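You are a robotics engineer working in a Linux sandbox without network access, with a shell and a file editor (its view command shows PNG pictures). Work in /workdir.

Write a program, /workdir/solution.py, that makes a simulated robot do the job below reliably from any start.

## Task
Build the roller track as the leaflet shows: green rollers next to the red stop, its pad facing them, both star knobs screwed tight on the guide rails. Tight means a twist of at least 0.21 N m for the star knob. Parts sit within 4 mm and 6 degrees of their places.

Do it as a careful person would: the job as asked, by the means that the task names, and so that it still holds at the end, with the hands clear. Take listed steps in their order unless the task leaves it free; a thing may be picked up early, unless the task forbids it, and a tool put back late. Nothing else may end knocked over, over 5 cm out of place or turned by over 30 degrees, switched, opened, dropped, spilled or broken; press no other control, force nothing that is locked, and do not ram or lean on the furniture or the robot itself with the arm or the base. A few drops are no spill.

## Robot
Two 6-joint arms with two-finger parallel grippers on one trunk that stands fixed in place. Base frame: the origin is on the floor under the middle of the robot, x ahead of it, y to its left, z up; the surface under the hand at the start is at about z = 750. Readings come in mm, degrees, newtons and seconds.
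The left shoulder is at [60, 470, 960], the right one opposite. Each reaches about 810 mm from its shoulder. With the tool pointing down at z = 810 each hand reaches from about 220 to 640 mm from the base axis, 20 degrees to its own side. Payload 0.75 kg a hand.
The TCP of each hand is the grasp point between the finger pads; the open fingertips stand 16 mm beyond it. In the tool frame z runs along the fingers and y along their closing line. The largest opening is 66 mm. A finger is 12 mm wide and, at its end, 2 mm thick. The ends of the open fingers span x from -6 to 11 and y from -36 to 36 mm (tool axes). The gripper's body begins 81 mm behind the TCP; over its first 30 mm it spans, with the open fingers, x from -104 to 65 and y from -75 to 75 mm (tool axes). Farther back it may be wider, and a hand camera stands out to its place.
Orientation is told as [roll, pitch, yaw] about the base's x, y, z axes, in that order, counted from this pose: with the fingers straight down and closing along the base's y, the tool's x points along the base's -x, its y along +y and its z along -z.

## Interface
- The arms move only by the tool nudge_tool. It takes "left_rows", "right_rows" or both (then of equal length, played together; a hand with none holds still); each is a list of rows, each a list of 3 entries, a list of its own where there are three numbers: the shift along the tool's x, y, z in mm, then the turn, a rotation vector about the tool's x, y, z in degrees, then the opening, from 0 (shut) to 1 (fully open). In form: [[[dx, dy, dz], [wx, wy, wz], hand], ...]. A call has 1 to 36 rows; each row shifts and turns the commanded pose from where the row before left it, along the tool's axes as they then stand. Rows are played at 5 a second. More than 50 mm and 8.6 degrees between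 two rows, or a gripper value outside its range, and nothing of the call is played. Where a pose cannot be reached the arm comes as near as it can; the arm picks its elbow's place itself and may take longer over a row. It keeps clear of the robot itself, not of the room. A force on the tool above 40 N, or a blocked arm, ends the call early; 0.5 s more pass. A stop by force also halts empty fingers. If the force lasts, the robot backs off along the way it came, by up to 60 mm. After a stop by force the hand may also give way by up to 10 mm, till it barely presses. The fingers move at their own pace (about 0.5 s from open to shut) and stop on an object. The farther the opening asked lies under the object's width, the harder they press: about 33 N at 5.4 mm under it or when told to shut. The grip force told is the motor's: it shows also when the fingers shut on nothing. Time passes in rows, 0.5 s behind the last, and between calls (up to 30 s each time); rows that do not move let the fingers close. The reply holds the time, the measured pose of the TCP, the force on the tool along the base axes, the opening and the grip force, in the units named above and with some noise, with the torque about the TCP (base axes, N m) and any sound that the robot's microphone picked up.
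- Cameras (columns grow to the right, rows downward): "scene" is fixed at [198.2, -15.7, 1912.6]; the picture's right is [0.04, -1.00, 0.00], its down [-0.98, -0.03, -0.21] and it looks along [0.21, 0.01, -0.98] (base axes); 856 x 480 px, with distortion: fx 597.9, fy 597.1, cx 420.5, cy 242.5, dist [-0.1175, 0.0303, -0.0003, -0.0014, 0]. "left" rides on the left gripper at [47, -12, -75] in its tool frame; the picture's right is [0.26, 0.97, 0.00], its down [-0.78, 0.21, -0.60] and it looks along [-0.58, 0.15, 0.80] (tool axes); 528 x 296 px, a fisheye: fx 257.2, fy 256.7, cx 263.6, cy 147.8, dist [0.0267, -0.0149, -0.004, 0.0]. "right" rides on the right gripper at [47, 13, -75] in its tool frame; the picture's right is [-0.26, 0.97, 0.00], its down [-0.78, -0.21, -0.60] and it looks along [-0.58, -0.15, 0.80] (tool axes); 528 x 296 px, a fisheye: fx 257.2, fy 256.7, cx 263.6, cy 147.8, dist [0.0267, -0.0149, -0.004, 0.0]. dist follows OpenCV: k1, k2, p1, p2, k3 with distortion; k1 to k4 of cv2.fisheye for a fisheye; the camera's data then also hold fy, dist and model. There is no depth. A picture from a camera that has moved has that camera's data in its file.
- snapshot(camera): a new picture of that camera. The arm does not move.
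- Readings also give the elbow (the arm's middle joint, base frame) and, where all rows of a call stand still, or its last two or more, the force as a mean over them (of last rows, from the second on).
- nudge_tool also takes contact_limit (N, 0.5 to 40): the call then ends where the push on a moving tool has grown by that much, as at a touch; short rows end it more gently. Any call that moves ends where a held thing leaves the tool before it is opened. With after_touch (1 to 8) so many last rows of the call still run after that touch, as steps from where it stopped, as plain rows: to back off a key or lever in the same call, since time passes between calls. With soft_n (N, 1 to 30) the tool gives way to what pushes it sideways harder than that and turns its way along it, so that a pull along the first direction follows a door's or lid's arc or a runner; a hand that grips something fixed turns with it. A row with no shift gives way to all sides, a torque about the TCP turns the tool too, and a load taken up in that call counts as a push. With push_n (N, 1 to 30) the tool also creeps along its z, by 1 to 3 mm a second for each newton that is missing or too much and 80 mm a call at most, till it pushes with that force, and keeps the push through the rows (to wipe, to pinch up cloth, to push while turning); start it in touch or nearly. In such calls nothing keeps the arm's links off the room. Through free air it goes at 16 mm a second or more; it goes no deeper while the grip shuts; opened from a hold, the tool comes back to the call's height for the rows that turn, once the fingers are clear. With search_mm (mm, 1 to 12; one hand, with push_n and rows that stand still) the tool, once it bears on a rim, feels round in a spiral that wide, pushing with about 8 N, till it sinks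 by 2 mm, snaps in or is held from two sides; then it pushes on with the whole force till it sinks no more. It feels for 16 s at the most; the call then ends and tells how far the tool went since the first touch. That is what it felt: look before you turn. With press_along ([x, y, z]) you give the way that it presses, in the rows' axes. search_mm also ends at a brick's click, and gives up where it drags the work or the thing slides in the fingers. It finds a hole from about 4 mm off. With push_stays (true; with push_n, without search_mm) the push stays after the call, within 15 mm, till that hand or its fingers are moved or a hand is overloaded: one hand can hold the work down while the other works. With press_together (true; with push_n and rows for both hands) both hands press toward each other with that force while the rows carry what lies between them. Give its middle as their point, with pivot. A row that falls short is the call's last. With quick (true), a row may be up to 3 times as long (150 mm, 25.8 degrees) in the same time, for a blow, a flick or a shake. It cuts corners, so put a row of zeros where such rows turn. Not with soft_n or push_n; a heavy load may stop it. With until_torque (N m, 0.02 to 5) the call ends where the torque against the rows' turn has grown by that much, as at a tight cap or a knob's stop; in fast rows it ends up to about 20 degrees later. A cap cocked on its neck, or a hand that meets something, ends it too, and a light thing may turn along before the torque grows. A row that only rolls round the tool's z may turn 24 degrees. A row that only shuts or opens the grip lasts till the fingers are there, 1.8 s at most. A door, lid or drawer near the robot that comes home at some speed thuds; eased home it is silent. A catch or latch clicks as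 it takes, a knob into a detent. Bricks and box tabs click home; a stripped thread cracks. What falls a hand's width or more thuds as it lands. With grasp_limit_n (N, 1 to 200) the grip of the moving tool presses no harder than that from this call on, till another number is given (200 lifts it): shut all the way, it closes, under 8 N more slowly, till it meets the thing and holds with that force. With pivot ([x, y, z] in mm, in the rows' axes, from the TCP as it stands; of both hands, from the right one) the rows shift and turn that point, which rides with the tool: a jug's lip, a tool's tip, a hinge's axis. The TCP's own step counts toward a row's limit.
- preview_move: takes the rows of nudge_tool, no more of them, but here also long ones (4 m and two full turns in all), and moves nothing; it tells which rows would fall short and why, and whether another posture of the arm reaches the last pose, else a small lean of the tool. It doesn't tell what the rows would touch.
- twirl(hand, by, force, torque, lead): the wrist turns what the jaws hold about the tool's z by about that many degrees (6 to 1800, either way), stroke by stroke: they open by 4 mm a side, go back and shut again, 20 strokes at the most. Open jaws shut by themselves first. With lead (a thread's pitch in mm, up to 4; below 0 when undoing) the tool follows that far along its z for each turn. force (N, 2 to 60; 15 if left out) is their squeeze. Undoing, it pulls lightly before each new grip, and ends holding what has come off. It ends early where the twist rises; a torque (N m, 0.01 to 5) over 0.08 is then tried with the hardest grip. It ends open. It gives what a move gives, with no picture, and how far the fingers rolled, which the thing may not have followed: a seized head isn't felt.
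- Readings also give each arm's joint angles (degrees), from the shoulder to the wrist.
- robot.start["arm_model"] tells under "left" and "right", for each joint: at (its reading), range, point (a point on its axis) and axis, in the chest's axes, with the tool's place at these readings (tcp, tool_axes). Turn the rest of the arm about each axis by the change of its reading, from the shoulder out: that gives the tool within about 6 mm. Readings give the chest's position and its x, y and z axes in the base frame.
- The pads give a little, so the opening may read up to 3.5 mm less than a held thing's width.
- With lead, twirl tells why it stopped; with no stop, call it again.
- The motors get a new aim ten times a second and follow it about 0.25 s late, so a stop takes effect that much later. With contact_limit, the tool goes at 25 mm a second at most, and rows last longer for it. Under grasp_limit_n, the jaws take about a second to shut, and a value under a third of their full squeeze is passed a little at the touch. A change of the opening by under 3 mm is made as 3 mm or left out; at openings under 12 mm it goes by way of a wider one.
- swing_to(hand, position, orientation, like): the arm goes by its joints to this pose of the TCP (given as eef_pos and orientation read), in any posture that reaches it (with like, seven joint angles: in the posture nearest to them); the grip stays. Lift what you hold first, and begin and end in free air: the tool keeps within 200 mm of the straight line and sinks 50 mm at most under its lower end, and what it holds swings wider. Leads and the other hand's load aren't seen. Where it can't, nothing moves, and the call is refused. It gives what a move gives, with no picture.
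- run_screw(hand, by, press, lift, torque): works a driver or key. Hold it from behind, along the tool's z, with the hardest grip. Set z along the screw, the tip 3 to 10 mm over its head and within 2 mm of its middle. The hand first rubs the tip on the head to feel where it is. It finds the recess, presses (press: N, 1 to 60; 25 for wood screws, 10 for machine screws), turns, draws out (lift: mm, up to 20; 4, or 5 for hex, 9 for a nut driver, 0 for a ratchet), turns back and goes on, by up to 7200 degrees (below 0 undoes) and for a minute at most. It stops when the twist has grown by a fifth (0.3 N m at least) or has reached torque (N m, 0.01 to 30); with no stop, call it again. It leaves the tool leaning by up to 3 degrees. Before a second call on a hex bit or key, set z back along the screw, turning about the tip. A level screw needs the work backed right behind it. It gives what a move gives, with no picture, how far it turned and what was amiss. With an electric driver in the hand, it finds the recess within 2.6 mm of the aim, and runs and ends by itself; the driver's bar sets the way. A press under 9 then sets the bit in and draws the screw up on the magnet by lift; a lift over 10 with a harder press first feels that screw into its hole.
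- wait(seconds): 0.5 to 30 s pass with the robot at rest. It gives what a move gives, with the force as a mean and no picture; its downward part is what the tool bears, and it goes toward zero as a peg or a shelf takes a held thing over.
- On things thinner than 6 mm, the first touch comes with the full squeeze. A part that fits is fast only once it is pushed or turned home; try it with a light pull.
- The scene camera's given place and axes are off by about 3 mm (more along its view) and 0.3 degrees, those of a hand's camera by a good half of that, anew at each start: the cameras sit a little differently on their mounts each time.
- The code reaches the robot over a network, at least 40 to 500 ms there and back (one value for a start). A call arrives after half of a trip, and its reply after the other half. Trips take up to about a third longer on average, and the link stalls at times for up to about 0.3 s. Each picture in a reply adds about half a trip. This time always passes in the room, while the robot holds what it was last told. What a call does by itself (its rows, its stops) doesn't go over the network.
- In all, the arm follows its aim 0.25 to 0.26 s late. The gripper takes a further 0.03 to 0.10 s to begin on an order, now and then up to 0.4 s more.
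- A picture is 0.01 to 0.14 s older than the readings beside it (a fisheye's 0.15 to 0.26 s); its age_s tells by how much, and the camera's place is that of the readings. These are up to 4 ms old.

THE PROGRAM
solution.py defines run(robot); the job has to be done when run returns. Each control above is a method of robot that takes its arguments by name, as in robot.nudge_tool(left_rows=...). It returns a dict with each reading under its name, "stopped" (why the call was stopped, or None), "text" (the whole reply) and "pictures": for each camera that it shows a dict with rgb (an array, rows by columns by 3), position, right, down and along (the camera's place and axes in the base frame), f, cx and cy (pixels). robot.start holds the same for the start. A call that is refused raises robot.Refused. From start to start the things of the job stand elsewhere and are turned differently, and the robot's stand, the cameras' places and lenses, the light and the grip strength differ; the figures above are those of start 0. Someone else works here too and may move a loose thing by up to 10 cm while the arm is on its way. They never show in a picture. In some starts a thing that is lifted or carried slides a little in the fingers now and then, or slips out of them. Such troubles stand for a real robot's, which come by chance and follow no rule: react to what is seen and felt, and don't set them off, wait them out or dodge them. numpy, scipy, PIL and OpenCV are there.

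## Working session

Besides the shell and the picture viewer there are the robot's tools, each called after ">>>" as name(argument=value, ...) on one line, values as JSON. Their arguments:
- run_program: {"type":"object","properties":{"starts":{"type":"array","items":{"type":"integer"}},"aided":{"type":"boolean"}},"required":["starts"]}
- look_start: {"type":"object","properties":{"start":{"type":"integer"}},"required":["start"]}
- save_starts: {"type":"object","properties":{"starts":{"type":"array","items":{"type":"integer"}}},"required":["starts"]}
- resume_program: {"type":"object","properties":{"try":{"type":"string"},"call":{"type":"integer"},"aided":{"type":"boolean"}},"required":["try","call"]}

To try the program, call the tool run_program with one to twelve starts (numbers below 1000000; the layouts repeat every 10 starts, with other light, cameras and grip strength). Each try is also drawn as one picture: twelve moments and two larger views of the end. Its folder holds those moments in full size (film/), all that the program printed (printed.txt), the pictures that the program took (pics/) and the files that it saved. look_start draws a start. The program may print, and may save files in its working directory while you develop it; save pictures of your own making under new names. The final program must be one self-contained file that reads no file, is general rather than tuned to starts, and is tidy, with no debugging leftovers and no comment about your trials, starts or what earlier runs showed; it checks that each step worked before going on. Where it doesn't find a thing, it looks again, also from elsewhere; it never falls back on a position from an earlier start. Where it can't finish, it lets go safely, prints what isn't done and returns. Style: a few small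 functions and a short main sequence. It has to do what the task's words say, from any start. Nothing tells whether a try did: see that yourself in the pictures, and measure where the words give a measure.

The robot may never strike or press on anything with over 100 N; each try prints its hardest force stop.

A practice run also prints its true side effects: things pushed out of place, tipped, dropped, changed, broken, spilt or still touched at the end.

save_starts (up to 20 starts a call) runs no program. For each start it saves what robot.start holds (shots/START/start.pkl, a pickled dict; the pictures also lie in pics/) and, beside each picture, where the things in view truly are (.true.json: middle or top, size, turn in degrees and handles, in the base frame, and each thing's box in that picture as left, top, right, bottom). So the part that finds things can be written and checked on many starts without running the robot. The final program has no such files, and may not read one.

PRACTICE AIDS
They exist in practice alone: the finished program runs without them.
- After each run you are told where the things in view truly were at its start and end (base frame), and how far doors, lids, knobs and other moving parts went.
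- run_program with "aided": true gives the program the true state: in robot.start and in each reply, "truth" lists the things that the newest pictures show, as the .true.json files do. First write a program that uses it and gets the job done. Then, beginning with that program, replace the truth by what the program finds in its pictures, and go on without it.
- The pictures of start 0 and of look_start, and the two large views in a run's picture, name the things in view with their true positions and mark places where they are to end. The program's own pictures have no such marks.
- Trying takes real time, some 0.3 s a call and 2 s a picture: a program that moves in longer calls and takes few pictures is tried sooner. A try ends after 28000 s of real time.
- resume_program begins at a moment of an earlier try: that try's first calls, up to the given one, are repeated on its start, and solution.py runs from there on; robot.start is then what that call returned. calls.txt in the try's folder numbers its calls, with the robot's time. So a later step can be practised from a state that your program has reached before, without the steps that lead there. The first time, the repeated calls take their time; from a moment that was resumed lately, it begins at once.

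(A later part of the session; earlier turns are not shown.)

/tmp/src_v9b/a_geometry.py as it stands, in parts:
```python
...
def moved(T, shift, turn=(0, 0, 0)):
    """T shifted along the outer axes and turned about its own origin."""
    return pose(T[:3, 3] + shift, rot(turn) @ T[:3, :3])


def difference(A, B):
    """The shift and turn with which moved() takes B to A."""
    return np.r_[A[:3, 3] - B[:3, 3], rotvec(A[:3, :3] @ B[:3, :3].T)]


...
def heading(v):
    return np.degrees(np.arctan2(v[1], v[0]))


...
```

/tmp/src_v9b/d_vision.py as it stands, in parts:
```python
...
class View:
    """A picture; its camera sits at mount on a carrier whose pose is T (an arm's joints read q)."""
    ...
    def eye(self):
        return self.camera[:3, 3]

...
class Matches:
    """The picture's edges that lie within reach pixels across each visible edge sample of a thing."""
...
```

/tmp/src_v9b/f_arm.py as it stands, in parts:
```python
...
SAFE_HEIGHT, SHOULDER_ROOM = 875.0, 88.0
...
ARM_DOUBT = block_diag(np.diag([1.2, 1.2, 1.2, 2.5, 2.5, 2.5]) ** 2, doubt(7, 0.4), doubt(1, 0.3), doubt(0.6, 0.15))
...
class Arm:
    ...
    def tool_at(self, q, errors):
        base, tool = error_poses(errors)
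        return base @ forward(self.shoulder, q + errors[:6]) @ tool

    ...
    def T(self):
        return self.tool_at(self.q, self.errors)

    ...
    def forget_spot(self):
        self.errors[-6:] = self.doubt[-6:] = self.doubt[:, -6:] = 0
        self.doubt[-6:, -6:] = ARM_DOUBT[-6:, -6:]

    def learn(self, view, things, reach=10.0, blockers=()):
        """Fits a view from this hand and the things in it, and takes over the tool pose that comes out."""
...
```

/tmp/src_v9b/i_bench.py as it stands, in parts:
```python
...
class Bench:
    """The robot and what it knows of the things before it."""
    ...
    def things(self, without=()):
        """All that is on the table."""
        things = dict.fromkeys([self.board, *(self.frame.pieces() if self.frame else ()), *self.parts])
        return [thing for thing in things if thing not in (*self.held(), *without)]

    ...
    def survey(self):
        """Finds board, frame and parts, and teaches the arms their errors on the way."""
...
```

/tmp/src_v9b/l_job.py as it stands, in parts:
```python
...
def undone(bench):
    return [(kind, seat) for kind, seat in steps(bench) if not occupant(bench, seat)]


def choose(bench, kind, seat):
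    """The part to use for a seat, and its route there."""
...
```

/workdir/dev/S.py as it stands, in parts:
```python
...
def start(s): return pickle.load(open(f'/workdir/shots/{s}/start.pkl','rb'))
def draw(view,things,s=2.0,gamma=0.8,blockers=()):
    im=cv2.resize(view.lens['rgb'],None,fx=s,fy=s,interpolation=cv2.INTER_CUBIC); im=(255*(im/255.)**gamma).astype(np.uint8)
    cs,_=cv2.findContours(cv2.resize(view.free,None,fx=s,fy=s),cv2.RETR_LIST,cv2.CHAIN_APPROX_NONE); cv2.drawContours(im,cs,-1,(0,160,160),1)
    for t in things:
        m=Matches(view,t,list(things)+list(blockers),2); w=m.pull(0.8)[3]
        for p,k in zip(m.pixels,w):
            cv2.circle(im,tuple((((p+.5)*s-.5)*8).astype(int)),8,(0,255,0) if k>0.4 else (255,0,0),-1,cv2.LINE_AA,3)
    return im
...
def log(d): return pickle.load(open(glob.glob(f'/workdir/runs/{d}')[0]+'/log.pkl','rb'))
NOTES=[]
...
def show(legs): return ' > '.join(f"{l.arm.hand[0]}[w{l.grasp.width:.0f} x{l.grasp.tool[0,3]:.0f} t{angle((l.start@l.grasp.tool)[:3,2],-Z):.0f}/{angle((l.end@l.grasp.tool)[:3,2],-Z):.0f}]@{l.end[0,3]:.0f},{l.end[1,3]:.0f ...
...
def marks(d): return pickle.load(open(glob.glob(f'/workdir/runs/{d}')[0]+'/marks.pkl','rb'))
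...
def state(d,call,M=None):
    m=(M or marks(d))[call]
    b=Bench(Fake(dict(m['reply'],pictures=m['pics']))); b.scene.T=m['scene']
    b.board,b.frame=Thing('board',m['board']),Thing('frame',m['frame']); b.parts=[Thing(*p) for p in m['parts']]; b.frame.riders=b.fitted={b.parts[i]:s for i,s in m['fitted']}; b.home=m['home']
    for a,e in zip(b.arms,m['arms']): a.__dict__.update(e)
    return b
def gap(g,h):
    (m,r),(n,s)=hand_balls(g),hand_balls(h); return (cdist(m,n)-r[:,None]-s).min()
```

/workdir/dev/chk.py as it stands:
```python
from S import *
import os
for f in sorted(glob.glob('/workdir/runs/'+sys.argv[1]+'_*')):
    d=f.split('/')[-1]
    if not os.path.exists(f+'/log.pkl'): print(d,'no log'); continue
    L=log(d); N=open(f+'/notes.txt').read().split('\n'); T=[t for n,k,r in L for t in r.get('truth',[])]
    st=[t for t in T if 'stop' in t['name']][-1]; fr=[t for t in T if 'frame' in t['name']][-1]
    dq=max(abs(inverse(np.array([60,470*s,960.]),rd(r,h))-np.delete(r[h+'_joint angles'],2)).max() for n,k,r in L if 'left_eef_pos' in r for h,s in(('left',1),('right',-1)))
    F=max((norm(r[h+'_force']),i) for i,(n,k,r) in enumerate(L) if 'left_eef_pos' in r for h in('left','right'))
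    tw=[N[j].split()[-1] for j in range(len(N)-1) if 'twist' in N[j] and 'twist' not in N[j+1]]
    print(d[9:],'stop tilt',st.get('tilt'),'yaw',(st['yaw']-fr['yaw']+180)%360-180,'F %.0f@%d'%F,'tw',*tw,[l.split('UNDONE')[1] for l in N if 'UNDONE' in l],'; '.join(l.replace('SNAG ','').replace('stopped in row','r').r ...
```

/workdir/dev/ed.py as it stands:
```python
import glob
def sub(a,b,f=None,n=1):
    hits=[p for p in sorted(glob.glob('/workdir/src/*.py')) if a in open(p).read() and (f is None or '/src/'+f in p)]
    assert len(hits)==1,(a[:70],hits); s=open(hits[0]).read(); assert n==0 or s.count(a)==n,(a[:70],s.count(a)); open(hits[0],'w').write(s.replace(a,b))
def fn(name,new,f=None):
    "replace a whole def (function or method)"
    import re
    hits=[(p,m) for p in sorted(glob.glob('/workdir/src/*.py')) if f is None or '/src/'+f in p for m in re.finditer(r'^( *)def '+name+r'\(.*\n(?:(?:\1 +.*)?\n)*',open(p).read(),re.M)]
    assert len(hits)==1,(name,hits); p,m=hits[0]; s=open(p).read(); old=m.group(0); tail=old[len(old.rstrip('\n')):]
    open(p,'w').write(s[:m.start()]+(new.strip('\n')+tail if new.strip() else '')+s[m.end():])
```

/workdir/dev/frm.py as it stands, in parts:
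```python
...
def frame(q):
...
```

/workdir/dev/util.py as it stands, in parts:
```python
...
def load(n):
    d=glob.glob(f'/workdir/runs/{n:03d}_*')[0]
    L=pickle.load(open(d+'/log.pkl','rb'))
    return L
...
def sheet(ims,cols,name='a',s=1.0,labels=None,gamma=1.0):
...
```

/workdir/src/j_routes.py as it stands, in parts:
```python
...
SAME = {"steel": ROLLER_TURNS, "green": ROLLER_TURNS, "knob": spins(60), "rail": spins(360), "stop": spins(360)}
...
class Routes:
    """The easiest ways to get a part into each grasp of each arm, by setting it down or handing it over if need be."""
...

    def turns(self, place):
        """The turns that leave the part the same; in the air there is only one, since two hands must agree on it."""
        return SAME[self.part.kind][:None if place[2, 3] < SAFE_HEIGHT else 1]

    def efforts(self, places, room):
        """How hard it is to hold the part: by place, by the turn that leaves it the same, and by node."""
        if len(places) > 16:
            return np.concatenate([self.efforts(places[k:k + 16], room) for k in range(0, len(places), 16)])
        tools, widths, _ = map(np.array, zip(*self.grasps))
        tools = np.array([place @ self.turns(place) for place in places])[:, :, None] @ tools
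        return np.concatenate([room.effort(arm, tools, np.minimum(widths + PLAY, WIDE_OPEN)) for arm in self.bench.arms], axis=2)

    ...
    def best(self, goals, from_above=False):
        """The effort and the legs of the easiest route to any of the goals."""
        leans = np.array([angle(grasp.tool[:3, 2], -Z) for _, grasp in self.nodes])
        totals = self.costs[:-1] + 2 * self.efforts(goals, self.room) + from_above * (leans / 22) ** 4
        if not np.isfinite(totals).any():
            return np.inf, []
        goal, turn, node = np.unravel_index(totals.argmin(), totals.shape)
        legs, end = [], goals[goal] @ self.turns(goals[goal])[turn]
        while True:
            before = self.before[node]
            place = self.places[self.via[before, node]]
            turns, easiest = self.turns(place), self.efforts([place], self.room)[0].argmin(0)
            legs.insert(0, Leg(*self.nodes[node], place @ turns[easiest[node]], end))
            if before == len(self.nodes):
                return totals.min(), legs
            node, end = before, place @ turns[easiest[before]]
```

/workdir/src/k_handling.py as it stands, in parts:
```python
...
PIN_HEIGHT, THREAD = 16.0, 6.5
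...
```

```bash
cd /workdir/dev; python3 - <<'E'
from ed import *
sub('def turns(self, place):','def turns(self, places):')
sub('SAME[self.part.kind][:None if place[2, 3] < SAFE_HEIGHT else 1]','[np.eye(4)] if any(place[2, 3] > SAFE_HEIGHT for place in places) else SAME[self.part.kind]')
sub('np.array([place @ self.turns(place) for place in places])[:, :, None] @ tools','(np.reshape(places, (-1, 1, 4, 4)) @ self.turns(places))[:, :, None] @ tools')
sub('self.turns(goals[goal])[turn]','self.turns(goals)[turn]')
sub('self.turns(place), ','self.turns([place]), ')
E
./py <<'E'
for d,c,kind in (('028_start152',472,'knob'),('028_start162',495,'knob'),('024_start122',209,'stop'),('024_start124',217,'stop'),('028_start161',69,'steel')):
    b=state(d,c); k,seat=undone(b)[0]; place=moved(seat,THREAD*Z) if k=='knob' else seat
    if kind=='steel':
        import S; S.free_spots=lambda *a:[]
    t=time.time(); p,legs=choose(b,k,place)
    print(d,c,NOTES[-1],show(legs),[round(float(gap(a.grasp._replace(tool=a.end@a.grasp.tool),c.grasp._replace(tool=c.start@c.grasp.tool))),1) for a,c in zip(legs,legs[1:])],'%.1fs'%(time.time()-t))
print(Routes(b,p,False).best([]))
E
export RUNS="024_start120 026_start141 024_start122 026_start143 024_start124 026_start145 024_start126 024_start127 026_start148 026_start149 024_start131 028_start152"; ./two /tmp/plan.py | sort; python3 - <<'E'
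import pickle
for s in (152,162): print(sorted(pickle.load(open(f'/workdir/runs/028_start{s}/marks.pkl','rb')))[-14:])
E
grep -E "choose knob|leg" ../runs/028_start1[56]2/notes.txt | grep knob | cut -c9-110
```

```text
028_start152 472 choose knob 16.01 2 r[w17 x-7 t45/60]@400,0^ > l[w33 x0 t79/15]@361,22 [9.6] 6.5s
028_start162 495 choose knob 15.85 2 r[w33 x0 t30/69]@400,0^ > l[w30 x-2 t79/15]@357,19 [10.7] 6.1s
024_start122 209 choose stop 29.80 3 r[w60 x3 t19/58]@400,0^ > l[w12 x-37 t66/68]@400,0^ > r[w20 x11 t68/30]@532,-90 [14.7, 34.1] 6.6s
024_start124 217 choose stop 28.22 3 r[w60 x-40 t1/52]@400,0^ > l[w20 x17 t58/15]@325,12 > r[w20 x-17 t15/15]@476,-195 [18.2, -51.0] 7.6s
028_start161 69 choose steel 31.79 2 l[w30 x-5 t29/45]@400,0^ > r[w30 x35 t30/45]@502,-141 [4.8] 3.0s
(inf, [])
024_start120 13 ste:l ste:l ste:l ste:l gre:l gre:l sto:r kno:r@432,-421 slide382,-140 rai:r rai:r kno:r kno:r 5s
024_start122 13 ste:l ste:l ste:l ste:l gre:l gre:l sto:r>l>r rai:r rai:r@296,-154 rai:l kno:r@295,-4 kno:l kno:r>l 26s
024_start124 16 ste:l ste:l ste:l ste:l gre:l@296,11 gre:r gre:l@296,26 gre:r sto:r>l@326,-4 sto:r kno:r@401,-394 slide382,-160 rai:r rai:r kno:r kno:r 19s
024_start126 12 ste:l ste:l ste:l ste:l gre:l gre:l sto:r slide382,-140 rai:r rai:r kno:r kno:r 2s
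024_start127 13 ste:l ste:l ste:l ste:l gre:l gre:l sto:r kno:r@387,-427 slide382,-140 rai:r rai:r kno:r kno:r 4s
024_start131 15 ste:l@394,83 ste:l>r ste:l@394,83 ste:r ste:l ste:l gre:l gre:l sto:r@394,38 sto:l slide440,-140 rai:r rai:r kno:r kno:r 15s
026_start141 15 ste:l@401,125 ste:r ste:l@401,125 ste:r ste:l ste:l gre:l gre:l sto:r@401,35 sto:l slide446,-140 rai:r rai:r kno:r kno:r 14s
026_start143 16 ste:l@406,-1 ste:r ste:l@406,14 ste:r ste:l ste:l@421,209 ste:l gre:l gre:l sto:r@406,14 sto:l slide451,-120 rai:r rai:r kno:r kno:r 23s
026_start145 12 ste:l ste:l ste:l ste:l gre:l gre:l sto:r slide382,-140 rai:r rai:r kno:r kno:r 2s
026_start148 15 ste:l ste:l ste:l ste:l gre:l gre:l sto:r@291,-10 sto:l kno:r@397,-384 slide382,-160 rai:r rai:r kno:r kno:r@354,-535 kno:r 22s
026_start149 15 ste:l ste:l ste:l ste:l gre:l gre:l sto:r@292,130 sto:l kno:r@398,-425 kno:r@338,-440 slide382,-60 rai:r rai:r kno:r kno:r 13s
028_start152 15 ste:l ste:l ste:l ste:l gre:l gre:l@312,-29 gre:r sto:r>l@297,-29 sto:r rai:r rai:r@297,-149 rai:l kno:r@297,-44 kno:l kno:r>l 29s
[356, 365, 387, 429, 438, 463, 472, 480, 507, 516, 525, 539, 556, 600]
[334, 346, 363, 408, 417, 442, 452, 460, 485, 495, 504, 520, 539, 585]
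028_start152/notes.txt:335 choose knob 66.53 1
028_start152/notes.txt:335 choose knob 13.97 2
028_start152/notes.txt:335 leg right knob 33 [ 375. -325. 775.] [296. -46. 774.]
028_start152/notes.txt:356 choose knob 2.43 1
028_start152/notes.txt:356 leg left knob 30 [296. -44. 775.] [492. 114. 852.]
028_start152/notes.txt:429 choose knob inf 0
028_start152/notes.txt:429 choose knob 17.30 2
028_start152/notes.txt:429 leg right knob 33 [ 322. -473. 764.] [400. 0. 990.]
028_start152/notes.txt:440 leg left knob 30 [400. 0. 990.] [361. 22. 851.]
028_start152/notes.txt:463 leg right knob 33 [400. 0. 990.] [ 418. -390. 773.]
028_start152/notes.txt:472 choose knob inf 0
028_start152/notes.txt:472 choose knob 15.89 2
028_start152/notes.txt:472 leg right knob 33 [ 419. -389. 775.] [400. 0. 990.]
028_start152/notes.txt:482 leg left knob 30 [400. 0. 990.] [361. 22. 851.]
028_start152/notes.txt:507 leg right knob 33 [400. 0. 990.] [ 342. -389. 774.]
028_start152/notes.txt:516 choose knob inf 0
028_start152/notes.txt:516 choose knob 16.43 2
028_start152/notes.txt:516 leg right knob 17.20 [ 341. -389. 775.] [400. 0. 990.]
028_start152/notes.txt:527 leg left knob 33 [400. 0. 990.] [361. 22. 851.]
028_start162/notes.txt:314 choose knob 31.45 1
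028_start162/notes.txt:314 choose knob 13.99 2
028_start162/notes.txt:314 leg right knob 30 [ 369. -327. 776.] [309. -34. 774.]
028_start162/notes.txt:334 choose knob 2.21 1
028_start162/notes.txt:334 leg left knob 30 [309. -33. 775.] [488. 109. 852.]
028_start162/notes.txt:408 choose knob inf 0
028_start162/notes.txt:408 choose knob 17.35 2
028_start162/notes.txt:408 leg right knob 33 [ 314. -474. 763.] [400. 0. 990.]
028_start162/notes.txt:419 leg left knob 30 [400. 0. 990.] [358. 20. 852.]
028_start162/notes.txt:442 leg right knob 33 [400. 0. 990.] [ 307. -334. 774.]
028_start162/notes.txt:452 choose knob inf 0
028_start162/notes.txt:452 choose knob 14.97 2
028_start162/notes.txt:452 leg right knob 33 [ 307. -334. 776.] [400. 0. 990.]
028_start162/notes.txt:462 leg left knob 30 [400. 0. 990.] [357. 19. 852.]
028_start162/notes.txt:485 leg right knob 33 [400. 0. 990.] [ 292. -377. 774.]
028_start162/notes.txt:495 choose knob inf 0
028_start162/notes.txt:495 choose knob 16.64 2
028_start162/notes.txt:495 leg right knob 30 [ 292. -377. 775.] [400. 0. 990.]
028_start162/notes.txt:506 leg left knob 33 [400. 0. 990.] [357. 19. 852.]
```

```bash
cd /workdir/dev; ./go 11; cp -r ../src /tmp/src_v9c
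```

```text
(no output)
```

>>> run_program(starts=[152,162,172], aided=true)

```text
start 152: the program ran to its end; ended at 990 s after 488 calls; force stops 0; side effects: none; picture: runs/029_start152/film.png
truly, at the start (base frame, mm): blue track frame middle [442.0, 42.0, 803.0], turned -55.0 degrees; steel roller middle [365.0, 294.0, 777.0], turned -90.0 degrees; steel roller middle [368.0, 483.0, 776.0], turned 150.0 degrees; steel roller middle [525.0, 294.0, 777.0], turned -90.0 degrees; steel roller middle [525.0, 424.0, 777.0], turned -90.0 degrees; green brake roller middle [365.0, 359.0, 777.0], turned -90.0 degrees; green brake roller middle [525.0, 359.0, 777.0], turned -90.0 degrees; red end stop middle [526.0, -477.0, 766.0], turned 90.0 degrees; yellow guide rail middle [445.0, -206.0, 772.0], turned -180.0 degrees; yellow guide rail middle [445.0, -272.0, 772.0], turned -180.0 degrees; star knob middle [321.0, -472.0, 763.0], turned 51.0 degrees; star knob middle [374.0, -325.0, 775.0], turned 147.0 degrees; roller track board middle [445.0, 30.0, 762.0], turned -90.0 degrees
truly, at the end (base frame, mm): blue track frame middle [442.0, 42.0, 803.0], turned -55.0 degrees; steel roller middle [445.0, 38.0, 805.0], turned 125.0 degrees; steel roller middle [355.0, 164.0, 805.0], turned 125.0 degrees; steel roller middle [416.0, 81.0, 805.0], turned 125.0 degrees; steel roller middle [387.0, 123.0, 805.0], turned 125.0 degrees; green brake roller middle [474.0, -6.0, 805.0], turned 125.0 degrees; green brake roller middle [504.0, -48.0, 805.0], turned -55.0 degrees; red end stop middle [529.0, -82.0, 822.0], turned -55.0 degrees; yellow guide rail middle [376.0, -3.0, 822.0], turned -55.0 degrees; yellow guide rail middle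 [506.0, 88.0, 822.0], turned -55.0 degrees; star knob middle [359.0, 21.0, 845.0], turned 114.0 degrees; star knob middle [490.0, 113.0, 845.0], turned 134.0 degrees
truly, parts that move: bottom left locker door turns from 0 (shut) to 100 (open) degrees: 0 at the start, 0 to 0 on the way, 0 at the end
Looking again after a snag: the part is not plainly in its place

start 162: the program ran to its end; ended at 1148 s after 563 calls; force stops 0; side effects: none; picture: runs/029_start162/film.png
truly, at the start (base frame, mm): blue track frame middle [442.0, 42.0, 803.0], turned -55.0 degrees; steel roller middle [365.0, 294.0, 777.0], turned -90.0 degrees; steel roller middle [368.0, 483.0, 776.0], turned 150.0 degrees; steel roller middle [525.0, 295.0, 777.0], turned -90.0 degrees; steel roller middle [525.0, 425.0, 777.0], turned -90.0 degrees; green brake roller middle [365.0, 359.0, 777.0], turned -90.0 degrees; green brake roller middle [525.0, 360.0, 777.0], turned -90.0 degrees; red end stop middle [526.0, -476.0, 766.0], turned 90.0 degrees; yellow guide rail middle [445.0, -206.0, 772.0], turned -180.0 degrees; yellow guide rail middle [445.0, -272.0, 772.0], turned -180.0 degrees; star knob middle [321.0, -472.0, 763.0], turned 51.0 degrees; star knob middle [374.0, -325.0, 775.0], turned 147.0 degrees; roller track board middle [445.0, 30.0, 762.0], turned -90.0 degrees
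truly, at the end (base frame, mm): blue track frame middle [444.0, 41.0, 803.0], turned -55.0 degrees; steel roller middle [448.0, 36.0, 805.0], turned -55.0 degrees; steel roller middle [358.0, 164.0, 805.0], turned 125.0 degrees; steel roller middle [419.0, 79.0, 805.0], turned 125.0 degrees; steel roller middle [389.0, 122.0, 805.0], turned -55.0 degrees; green brake roller middle [475.0, -7.0, 805.0], turned -55.0 degrees; green brake roller middle [506.0, -50.0, 805.0], turned -55.0 degrees; red end stop middle [530.0, -85.0, 822.0], turned -55.0 degrees; yellow guide rail middle [378.0, -4.0, 822.0], turned -55.0 degrees; yellow guide rail middle [510.0, 86.0, 822.0], turned -56.0 degrees; star knob middle [361.0, 20.0, 845.0], turned 129.0 degrees; star knob middle [492.0, 111.0, 845.0], turned 10.0 degrees
truly, parts that move: bottom left locker door turns from 0 (shut) to 100 (open) degrees: 0 at the start, 0 to 0 on the way, 0 at the end; middle left locker door turns from 0 (shut) to 100 (open) degrees: 0 at the start, 0 to 0 on the way, 0 at the end
Looking again after a snag: the part is not plainly in its place
Looking again after a snag: a star knob is not where it was thought to be

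start 172: the program ran to its end; ended at 1360 s after 582 calls; force stops 0; side effects: none; picture: runs/029_start172/film.png
truly, at the start (base frame, mm): blue track frame middle [442.0, 42.0, 803.0], turned -55.0 degrees; steel roller middle [365.0, 294.0, 777.0], turned -90.0 degrees; steel roller middle [368.0, 483.0, 776.0], turned 150.0 degrees; steel roller middle [525.0, 294.0, 777.0], turned -90.0 degrees; steel roller middle [525.0, 424.0, 777.0], turned -90.0 degrees; green brake roller middle [365.0, 359.0, 777.0], turned -90.0 degrees; green brake roller middle [525.0, 359.0, 777.0], turned -90.0 degrees; red end stop middle [526.0, -477.0, 766.0], turned 90.0 degrees; yellow guide rail middle [445.0, -206.0, 772.0], turned -180.0 degrees; yellow guide rail middle [445.0, -272.0, 772.0], turned -180.0 degrees; star knob middle [321.0, -472.0, 763.0], turned 51.0 degrees; star knob middle [374.0, -325.0, 775.0], turned 147.0 degrees; roller track board middle [445.0, 30.0, 762.0], turned -90.0 degrees
truly, at the end (base frame, mm): blue track frame middle [442.0, 42.0, 803.0], turned -55.0 degrees; steel roller middle [446.0, 37.0, 805.0], turned -55.0 degrees; steel roller middle [357.0, 165.0, 805.0], turned 125.0 degrees; steel roller middle [417.0, 80.0, 805.0], turned 125.0 degrees; steel roller middle [386.0, 124.0, 805.0], turned -55.0 degrees; green brake roller middle [476.0, -5.0, 805.0], turned -55.0 degrees; green brake roller middle [506.0, -47.0, 805.0], turned -55.0 degrees; red end stop middle [527.0, -84.0, 822.0], turned -55.0 degrees; yellow guide rail middle [375.0, -3.0, 822.0], turned -55.0 degrees; yellow guide rail middle [508.0, 88.0, 822.0], turned -55.0 degrees; star knob middle [359.0, 21.0, 845.0], turned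 131.0 degrees; star knob middle [490.0, 113.0, 845.0], turned -1.0 degrees
truly, parts that move: bottom left locker door turns from 0 (shut) to 100 (open) degrees: 0 at the start, 0 to 0 on the way, 0 at the end; middle left locker door turns from 0 (shut) to 100 (open) degrees: 0 at the start, 0 to 0 on the way, 0 at the end
Looking again after a snag: the part is not plainly in its place
```

```bash
cd /workdir/dev; python3 chk.py 029; for s in 152 162 172; do echo == $s; grep -B10 -A8 "SNAG" ../runs/029_start$s/notes.txt | grep -vE "slip\?|MARK|again" | cut -c1-120; done; grep " leg " ../runs/029_start172/notes.txt
```

```text
152 stop tilt 0 yaw 0.0 F 25@247 tw 0.37 0.43 [' []'] 79 is not plainly in its place
162 stop tilt 0 yaw 0.0 F 27@291 tw 0.42 0.42 [' []'] 84 is not plainly in its place; 376 knob
172 stop tilt 0 yaw 0.0 F 29@245 tw 0.36 0.39 [' []'] 216 is not plainly in its place
== 152
62   closed 28.60 30
65   load [ 1. 0.1 -1.6 0.1 0.6 -0.2] 0.82 178
65   look frame [ 2.2 1.9 0.1 -0. 0. -0.1] 0.79 523 arm [-0.3 -0.1 -0.5]
68   load [ 0.3 -0.2 -0.8 0.1 0.8 -0.2] 0.77 178
68   look frame [ 0.1 0.3 -0. -0. -0. -0.1] 0.81 302 arm [-0.1 -0.2 0.1]
73   hover [-0.3 -1. 0.7 -0.4 -0. -0.2]
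74   down [ 0.4 0.2 0.3 -0.1 0. 0.2]
79   look steel [-0.4 -0. 0.7 0.1 -0.1 0.1] 0.44 70 arm [ 0.1 -0.1 -0.1]
79   placed [0. 0. 0. 0. 0. 0.]
79 SNAG the part is not plainly in its place
89   seated steel [ 0.5 0.3 0.2 -0. 0.1 -0. ] 0.70 151
89   seated steel [ 0.8 0.9 0.2 -0.1 0.1 -0.1] 0.65 142
89 choose steel 8.87 1
89 leg left steel 30 [526. 427. 777.] [387. 123. 805.]
91   look steel [-0.8 0.1 0.3 0. 0.6 -0.1] 0.69 84 arm [ 0.1 -0.1 -0. ]
== 162
71   hover [ 0.2 -0.1 -0.2 0.3 -0. 0.2]
72   down [ 1. -2.7 8.1 -0.8 -0.3 -0.3]
74   load [-0.3 0.1 0.3 -0.1 -0.4 0.1] 0.76 193
74   look frame [-0. -0.3 0. -0. -0. -0.1] 0.82 537 arm [-0. 0. -0.1]
77   load [ 0.4 -0.2 -0.5 0.1 0.3 -0.1] 0.79 195
77   look frame [-0. 0.4 -0. 0. 0. -0. ] 0.79 309 arm [-0. -0.2 0. ]
78   hover [-0.4 -0.4 0.4 -0.1 -0.2 0.2]
79   down [ 0.2 0.4 0.8 -0.3 -0.1 -0.1]
84   look steel [-0.5 -0.4 0.8 0.1 -0.1 0. ] 0.39 70 arm [ 0.1 0.1 -0.1]
84   placed [0. 0. 0. 0. 0. 0.]
84 SNAG the part is not plainly in its place
94   seated steel [ 0.8 0.6 0.1 0.1 -0.1 0. ] 0.61 146
94   seated steel [ 1.6 1.1 0.3 -0.1 0.1 -0.1] 0.57 149
94 choose steel 8.86 1
94 leg left steel 30 [526. 424. 776.] [384. 121. 805.]
96   look steel [-0.4 -0.6 1. 0. 0.5 0.3] 0.65 86 arm [-0. 0. -0.2]
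--
365   tap [ 0.4 -0.4 12.6 0. -0.6 1.2]
366   down [ 0.8 -0.5 1.3 -0.4 0.1 0.4]
371   look rail [ 0.4 -0.6 0.5 -0. 0. 0.3] 0.81 223 arm [-0.2 0.1 -1. ]
371   placed [-0.1 0.1 0.3 -0. 0. -0.2]
371 choose knob 66.43 1
371 choose knob 14.08 2
371 leg right knob 33 [ 369. -327. 776.] [294. -62. 774.]
374   look knob [ 1.2 -1. -0.4 0. -0. -0.7] 0.97 78 arm [-0. 0. -0.1]
376   look knob [-0. -0. -0. 0. -0. 0.] 0.00 119 arm [ 0. 0. -0.]
376 SNAG knob
391   confirm knob [-0.2 -0.1 0.7 0. 0. -0.2] 0.92 146
391   cand knob [ 370. -328. 768.] 0.00 183
391   cand knob [448. 245. 775.] 0.00 0
391   cand knob [ 425. -385. 775.] 0.95 135
391 choose knob 66.75 1
== 172
199   closed 29.00 30
202   load [-0.6 0.1 0.3 -0. -0.5 0. ] 0.86 185
202   look frame [-0.7 0. 0.1 -0. 0. -0.4] 0.77 297 arm [ 0.1 0. -0.3]
205   load [-1.1 0. 0.1 -0. 0. -0. ] 0.75 187
205   look frame [ 0.2 0.3 -0. -0. 0. 0. ] 0.72 60 arm [-0.2 -0.2 0. ]
210   hover [-0.8 0.4 -1.2 -0.1 0.4 0.5]
211   down [ 3.1 -1.9 7.5 -0.4 -1.1 -0.6]
216   look green [ 1.3 0.4 -0.2 -0.1 0.2 -0.4] 0.59 194 arm [-0.5 0.2 0.2]
216   placed [ 1.3 0.6 -0.1 -0.1 0.1 -0.6]
216 SNAG the part is not plainly in its place
227   seated steel [ 1.1 0.6 0.1 0. -0. 0.1] 0.70 149
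227   seated steel [ 1.4 0.8 0.1 0.1 -0.1 0.1] 0.48 138
227   seated steel [ 0.8 0.8 0.3 0.1 -0.1 0.1] 0.52 74
227   seated green [ 1.2 0.6 0.1 0. -0. -0.2] 0.76 381
227   confirm rail [ 0.1 -0.1 0.1 -0.7 0.1 -0.1] 0.91 481
90 leg left steel 30 [364. 296. 777.] [443. 37. 805.]
112 leg left steel 30 [524. 294. 779.] [413. 81. 805.]
139 leg left steel 30 [524. 425. 777.] [384. 123. 805.]
164 leg left steel 30 [367. 485. 777.] [354. 165. 804.]
188 leg left green 30 [525. 360. 777.] [503. -48. 805.]
227 leg left green 30 [364. 361. 777.] [473. -6. 805.]
262 leg right stop 60 [ 522. -477. 763.] [400. 0. 990.]
275 leg left stop 12 [400. 0. 990.] [400. 0. 990.]
289 leg right stop 20 [400. 0. 990.] [528. -85. 824.]
319 leg right rail 30 [ 442. -206. 772.] [375. -3. 822.]
350 leg right rail 30 [ 442. -272. 772.] [ 293. -151. 772.]
372 leg left rail 30 [ 294. -152. 772.] [508. 87. 822.]
396 leg right knob 33 [ 370. -325. 775.] [294. -17. 775.]
416 leg left knob 30 [294. -16. 775.] [487. 112. 852.]
491 leg right knob 33 [ 317. -472. 763.] [400. 0. 990.]
502 leg left knob 30 [400. 0. 990.] [358. 21. 851.]
```

```bash
cd /workdir/dev; head -5 ../runs/029_start172/notes.txt; for f in ../runs/0{19,20,21,24,26,27,28,29}_*/notes.txt; do echo -n "$(echo $f | cut -d/ -f3 | cut -c10-):$(grep survey $f | cut -d' ' -f3,4 | tr ' \n' '/,') "; done; echo; ./py <<'E'
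d='029_start172'; L=log(d); M=marks(d); b=state(d,90,M)
I=[i for i,(n,k,r) in enumerate(L) if n=='snapshot' and k['camera']=='scene']; print(I)
r=L[I[2]][2]; v=View(r['pictures']['scene'],b.scene.T)
cv2.imwrite('/tmp/s172.png',np.vstack([cv2.resize(r['pictures']['scene']['rgb'],None,fx=1.4,fy=1.4),draw(v,[b.board,b.frame],1.4,1.0)])[...,::-1])
E
```

```text
31 survey 0.65 0.62
60 survey 0.21 0.62
90 survey 0.92 0.78
90 []
90 MARK 0
70:0.90/0.79, 71:0.86/0.84, 73:0.85/0.79, 74:0.93/0.77, 75:0.95/0.81, 76:0.86/0.77, 77:0.93/0.81, 78:0.86/0.81, 79:0.77/0.81, 84:0.96/0.82, 87:0.88/0.79, 104:0.96/0.81, 80:0.86/0.80, 81:0.82/0.79, 82:0.93/0.80, 83:0.82/0.79, 85:0.94/0.79, 86:0.93/0.79, 88:0.88/0.81, 89:0.81/0.80, 92:0.86/0.78, 94:0.92/0.80, 97:0.84/0.80, 110:0.90/0.79, 111:0.84/0.81, 112:0.93/0.76, 113:0.82/0.81, 114:0.95/0.81, 115:0.93/0.82, 116:0.93/0.80, 117:0.94/0.81, 118:0.93/0.78, 119:0.81/0.83, 121:0.83/0.82, 123:0.84/0.80, 120:0.88/0.78, 122:0.90/0.80, 124:0.92/0.78, 125:0.93/0.79, 126:0.89/0.81, 127:0.87/0.78, 128:0.84/0.81, 129:0.83/0.81, 130:0.89/0.79, 131:0.85/0.83, 133:0.83/0.79, 138:0.90/0.79, 141:0.83/0.83, 143:0.82/0.81, 145:0.93/0.80, 148:0.87/0.80, 149:0.81/0.77, 209:0.79/0.79, 151:0.86/0.82, 153:0.87/0.80, 141:0.84/0.83, 152:0.90/0.79, 154:0.89/0.81, 158:0.87/0.79, 161:0.81/0.82, 162:0.89/0.76, 163:0.85/0.81, 164:0.96/0.82, 152:0.90/0.79, 162:0.89/0.76, 172:0.65/0.62,0.21/0.62,0.92/0.78, 
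[3, 33, 62, 227]
```

View /tmp/s172.png

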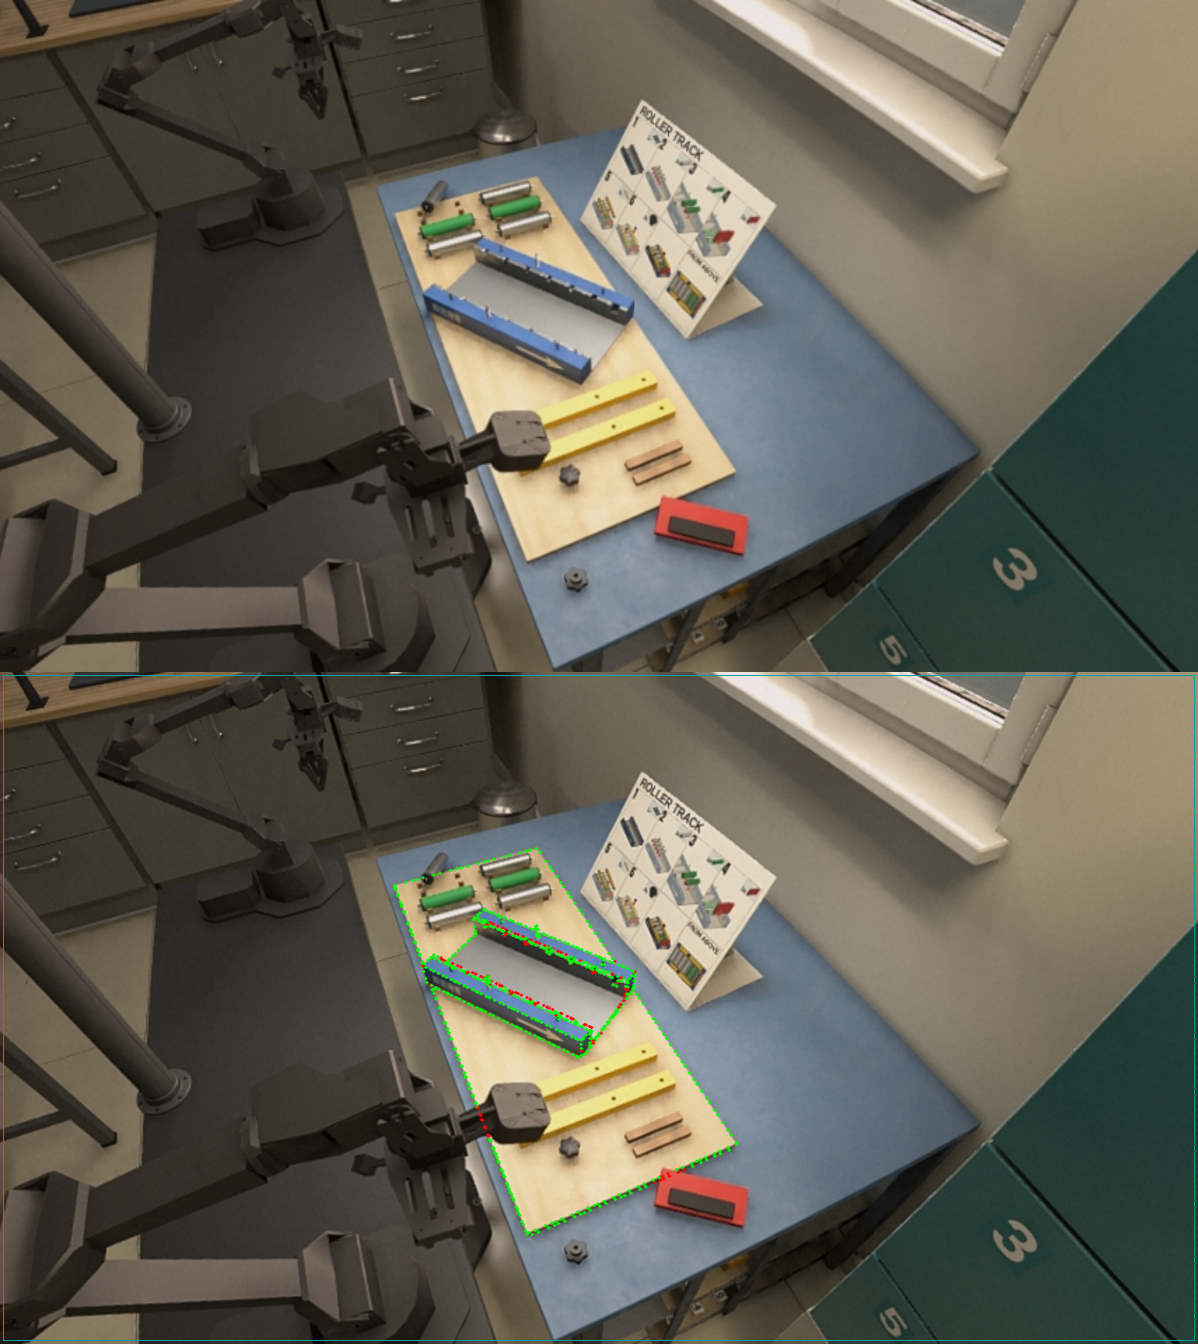

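```bash
cd /workdir/dev; cat >> S.py <<'E'
class Replay:
    class Refused(Exception): pass
    def __init__(s,L): s.L=L; s.i=0; s.start=L[0][2]
    def __getattr__(s,n):
        def f(**k):
            s.i+=1; assert s.L[s.i][0]==n,(s.i,n); return s.L[s.i][2]
        return f
E
./py <<'E'
import S
L=log('029_start172'); b=Bench(Replay(L)); print([(t['name'],t['centre'],t['yaw']) for t in L[0][2]['truth'] if 'frame' in t['name'] or 'board' in t['name']])
keep={}
def cal(self,sweeps):
    keep['s']=sweeps; print('board',self.board.T[:3,3],self.board.support,'frame',self.frame.T[:3,3],heading(self.frame.T[:,0]),self.frame.support)
    for arm, views in zip(self.arms, sweeps):
        arm.errors, arm.doubt = 0 * arm.errors, ARM_DOUBT.copy()
        for view in sorted(views, key=lambda view: -len(Matches(view, self.frame, [], 0).points)):
            arm.forget_spot(); T0=arm.tool_at(view.q,arm.errors)
            arm.learn(view, self.things())
            print(' ',arm.hand,views.index(view),'%.2f %.2f'%(self.board.support,self.frame.support),self.frame.samples,difference(view.T,T0),arm.errors[:9])
Bench.calibrate=cal; Bench.search=lambda s,v:None
for a in range(3):
    b.setbacks=a
    try: b.survey()
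    except Snag as x: print(x)
    print(NOTES[-1])
    if a==0: sheet([draw(v,[b.board,b.frame],0.9) for v in sum(keep['s'],[])],3,'sv172')
E
```

```text
[('blue track frame', [442.0, 42.0, 803.0], -55.0), ('roller track board', [445.0, 30.0, 762.0], -90.0)]
board [444.37  29.79 762.  ] 0.8439776830855498 frame [421.06  31.02 762.  ] -65.50649346635255 0.36683057396661906
  left 0 0.40 0.82 634 [ -9.38  -4.09  -0.39   1.91  -0.89 -11.55] [-1.73 -0.22  0.7   0.19 -3.2   9.12 -1.13  6.78  0.68]
  left 2 0.91 0.78 592 [19.29  6.18 -0.08  0.54  3.77 -1.36] [-5.55  0.27 -0.55  0.17  0.16  5.55 16.63 23.41  5.12]
  left 4 0.82 0.58 530 [ 2.96 -4.12  7.43 -0.15 -0.04  0.45] [-5.48 -0.72  0.9  -0.9  -0.37  5.55 29.62 31.82  2.64]
  left 5 0.89 0.76 415 [ 2.35 -4.66  1.52  0.37 -2.44  0.35] [-6.68 -0.62  1.05  0.31 -0.19  3.28 40.67 37.55 -0.95]
  left 1 0.81 0.00 0 [ 4.24  0.71 -0.33  0.41 -0.83 -0.04] [-7.06 -0.53  0.9   0.32 -0.42  2.87 43.76 43.92 -2.89]
  left 3 0.74 0.00 0 [ 2.9  -2.43  3.01 -0.13 -0.13 -0.11] [-7.25 -0.58  0.86  0.04 -0.35  2.72 46.35 49.49 -4.33]
  right 2 0.60 0.49 691 [-45.21  -4.86   3.13   0.48   3.01 -13.64] [ -0.59  -0.35   1.62   3.49  -1.96  11.57 -21.02  -2.7   -3.69]
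  right 0 0.91 0.65 528 [-1.32  5.57  3.5  -3.55 -0.29 -3.15] [ -3.26   1.15  -1.69   2.81   1.04   9.69 -30.66   7.75 -12.77]
  right 5 0.01 0.24 373 [ 1.23  1.19  1.57  0.69 -0.37  0.46] [ -2.75   1.68  -2.26   2.37   0.91  10.32 -29.51   4.27 -11.7 ]
  right 4 0.79 0.60 142 [-7.32  0.79 -1.81  0.65 -0.06  0.04] [ -2.79   0.57  -1.18   2.62   0.94  10.39 -25.03   6.69 -16.16]
  right 1 0.07 0.00 0 [-0.3   0.09  0.38 -0.02 -0.03 -0.36] [ -2.84   0.6   -0.99   2.67   0.7   10.42 -24.92   6.42 -14.86]
  right 3 0.22 0.10 30 [-1.66 -1.29  0.5  -0.35  0.25 -0.17] [ -3.16   0.83  -1.35   2.67   0.82  10.   -28.8    8.49 -13.96]
board and frame are not to be made out
survey 0.65 0.62
board [444.26  29.75 762.  ] 0.8280267508640837 frame [419.77  34.31 762.  ] -64.95927038117372 0.497578094636018
  left 0 0.27 0.82 646 [-10.2   -1.95   0.38   1.95  -0.65 -11.06] [-1.66 -0.29  0.7   0.53 -2.94  8.65 -2.08  7.    0.48]
  left 2 0.23 0.69 552 [ 5.95 -1.22  2.85  2.62  3.33 -2.72] [-4.29  0.23 -0.36  0.77 -0.02  6.13  9.95 19.65  3.34]
  left 4 0.29 0.80 156 [ 3.54 -3.56  1.41 -0.57 -0.55 -0.08] [-5.18  1.73 -1.89  0.81 -0.08  5.23  9.68 29.77  6.4 ]
  left 5 0.10 0.32 146 [ 3.2   3.23 -3.26 -0.33 -0.31 -0.04] [-5.65  0.81 -1.07  0.79  0.1   4.57 16.25 30.63  3.34]
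  left 3 0.25 0.21 58 [ 3.68  1.36  0.6   0.37 -0.45  0.49] [-6.01  0.9  -1.7   0.68  0.41  4.21 16.32 38.85 -0.24]
  left 1 0.24 0.00 0 [-1.64 -2.06  0.11 -0.31  0.02 -0.01] [-5.78  0.8  -1.49  0.66  0.46  4.36 17.58 35.8   0.12]
  right 0 0.13 0.74 688 [-47.6   -0.97   4.2    3.21   1.13 -14.49] [  0.34  -0.36   0.03   0.81   4.61  13.59 -16.78   6.34  -3.27]
  right 2 0.01 0.05 424 [ 3.74 -1.51 -1.03  0.4  -1.41 -2.19] [ -0.81   0.06   0.97   1.     2.21  13.04 -19.51   6.11   1.81]
  right 4 0.03 0.76 375 [-5.83 -6.93 -1.21  0.83 -2.79 -1.12] [ -2.27  -0.08   0.78   1.41   1.37  11.84 -22.04   6.9   -6.44]
  right 5 0.14 0.36 348 [-5.04  2.93 -4.69 -0.24  0.42  0.51] [ -2.35  -1.33   1.6    0.58   1.56  11.67 -29.32  19.92  -8.39]
  right 1 0.14 0.57 108 [-2.49 -3.15 -1.94 -1.36  0.01  0.27] [ -2.31  -1.5    1.04   0.15   1.69  11.47 -38.3   18.73 -10.92]
  right 3 0.04 0.00 0 [ 0.25  0.41 -0.13  0.08 -0.    0.05] [ -2.26  -1.51   1.1    0.13   1.67  11.54 -37.56  18.89 -10.77]
board and frame are not to be made out
survey 0.21 0.62
board [444.19  30.57 762.  ] 0.8301868897337739 frame [439.87  42.27 762.  ] -55.18309566217681 0.7558470393020104
  left 2 0.96 0.77 538 [-1.68  1.28 -0.29  0.49 -0.51 -1.61] [-0.26 -0.06  0.03  0.43  0.21  1.16 -0.24  0.54 -0.02]
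  left 0 0.93 0.83 556 [-0.45 -0.14 -1.03  0.41  0.76 -0.11] [ 0.08  0.13  0.2  -0.03  0.07  1.86 -0.57  0.44  1.53]
  left 5 0.90 0.79 411 [ 0.52  1.43  0.79 -0.25 -0.07 -0.19] [ 0.18  0.52 -0.32 -0.11  0.29  2.06 -1.19  0.23  1.44]
  left 4 0.97 0.80 167 [ 0.42 -1.69  1.06  0.08 -0.42 -0.  ] [-0.1   0.34 -0.1  -0.04  0.29  1.6   2.54  2.48  0.21]
  left 3 0.95 0.31 24 [-0.25  0.51  0.41  0.04 -0.02  0.07] [-0.06  0.36 -0.19 -0.05  0.32  1.64  2.05  2.98 -0.09]
  left 1 0.88 0.00 0 [-0.11 -0.16  0.18 -0.04 -0.   -0.01] [-0.04  0.34 -0.17 -0.06  0.32  1.67  2.14  2.97 -0.13]
  right 0 0.90 0.75 683 [-5.45  1.2   0.72  3.57 -0.04 -4.71] [-0.36 -0.25 -0.3   1.67 -0.19  4.48 -2.07  0.64 -1.31]
  right 4 0.80 0.74 524 [-0.5  -1.28 -0.8  -0.17  0.03  0.06] [-0.49 -0.25 -0.33  1.39 -0.23  4.34 -4.63  2.82 -1.47]
  right 2 0.88 0.79 604 [-0.63  0.02  1.29  0.17  0.37 -0.04] [-0.35  0.02 -0.29  1.34 -0.57  4.56 -6.99  2.59  2.23]
  right 5 0.56 0.72 282 [-0.72 -0.58 -0.83 -0.19 -0.04 -0.1 ] [-0.37 -0.05 -0.22  1.2  -0.69  4.56 -9.52  3.19  2.57]
  right 1 0.94 0.00 0 [ 0.56 -0.67 -0.18 -0.13  0.08  0.21] [ -0.24   0.01  -0.46   1.12  -0.51   4.65 -10.28   2.09   1.99]
  right 3 0.90 0.00 0 [ 0.19 -0.    0.28 -0.02  0.02  0.01] [ -0.23  -0.02  -0.44   1.13  -0.51   4.67 -10.17   1.71   1.94]
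survey 0.92 0.78
```

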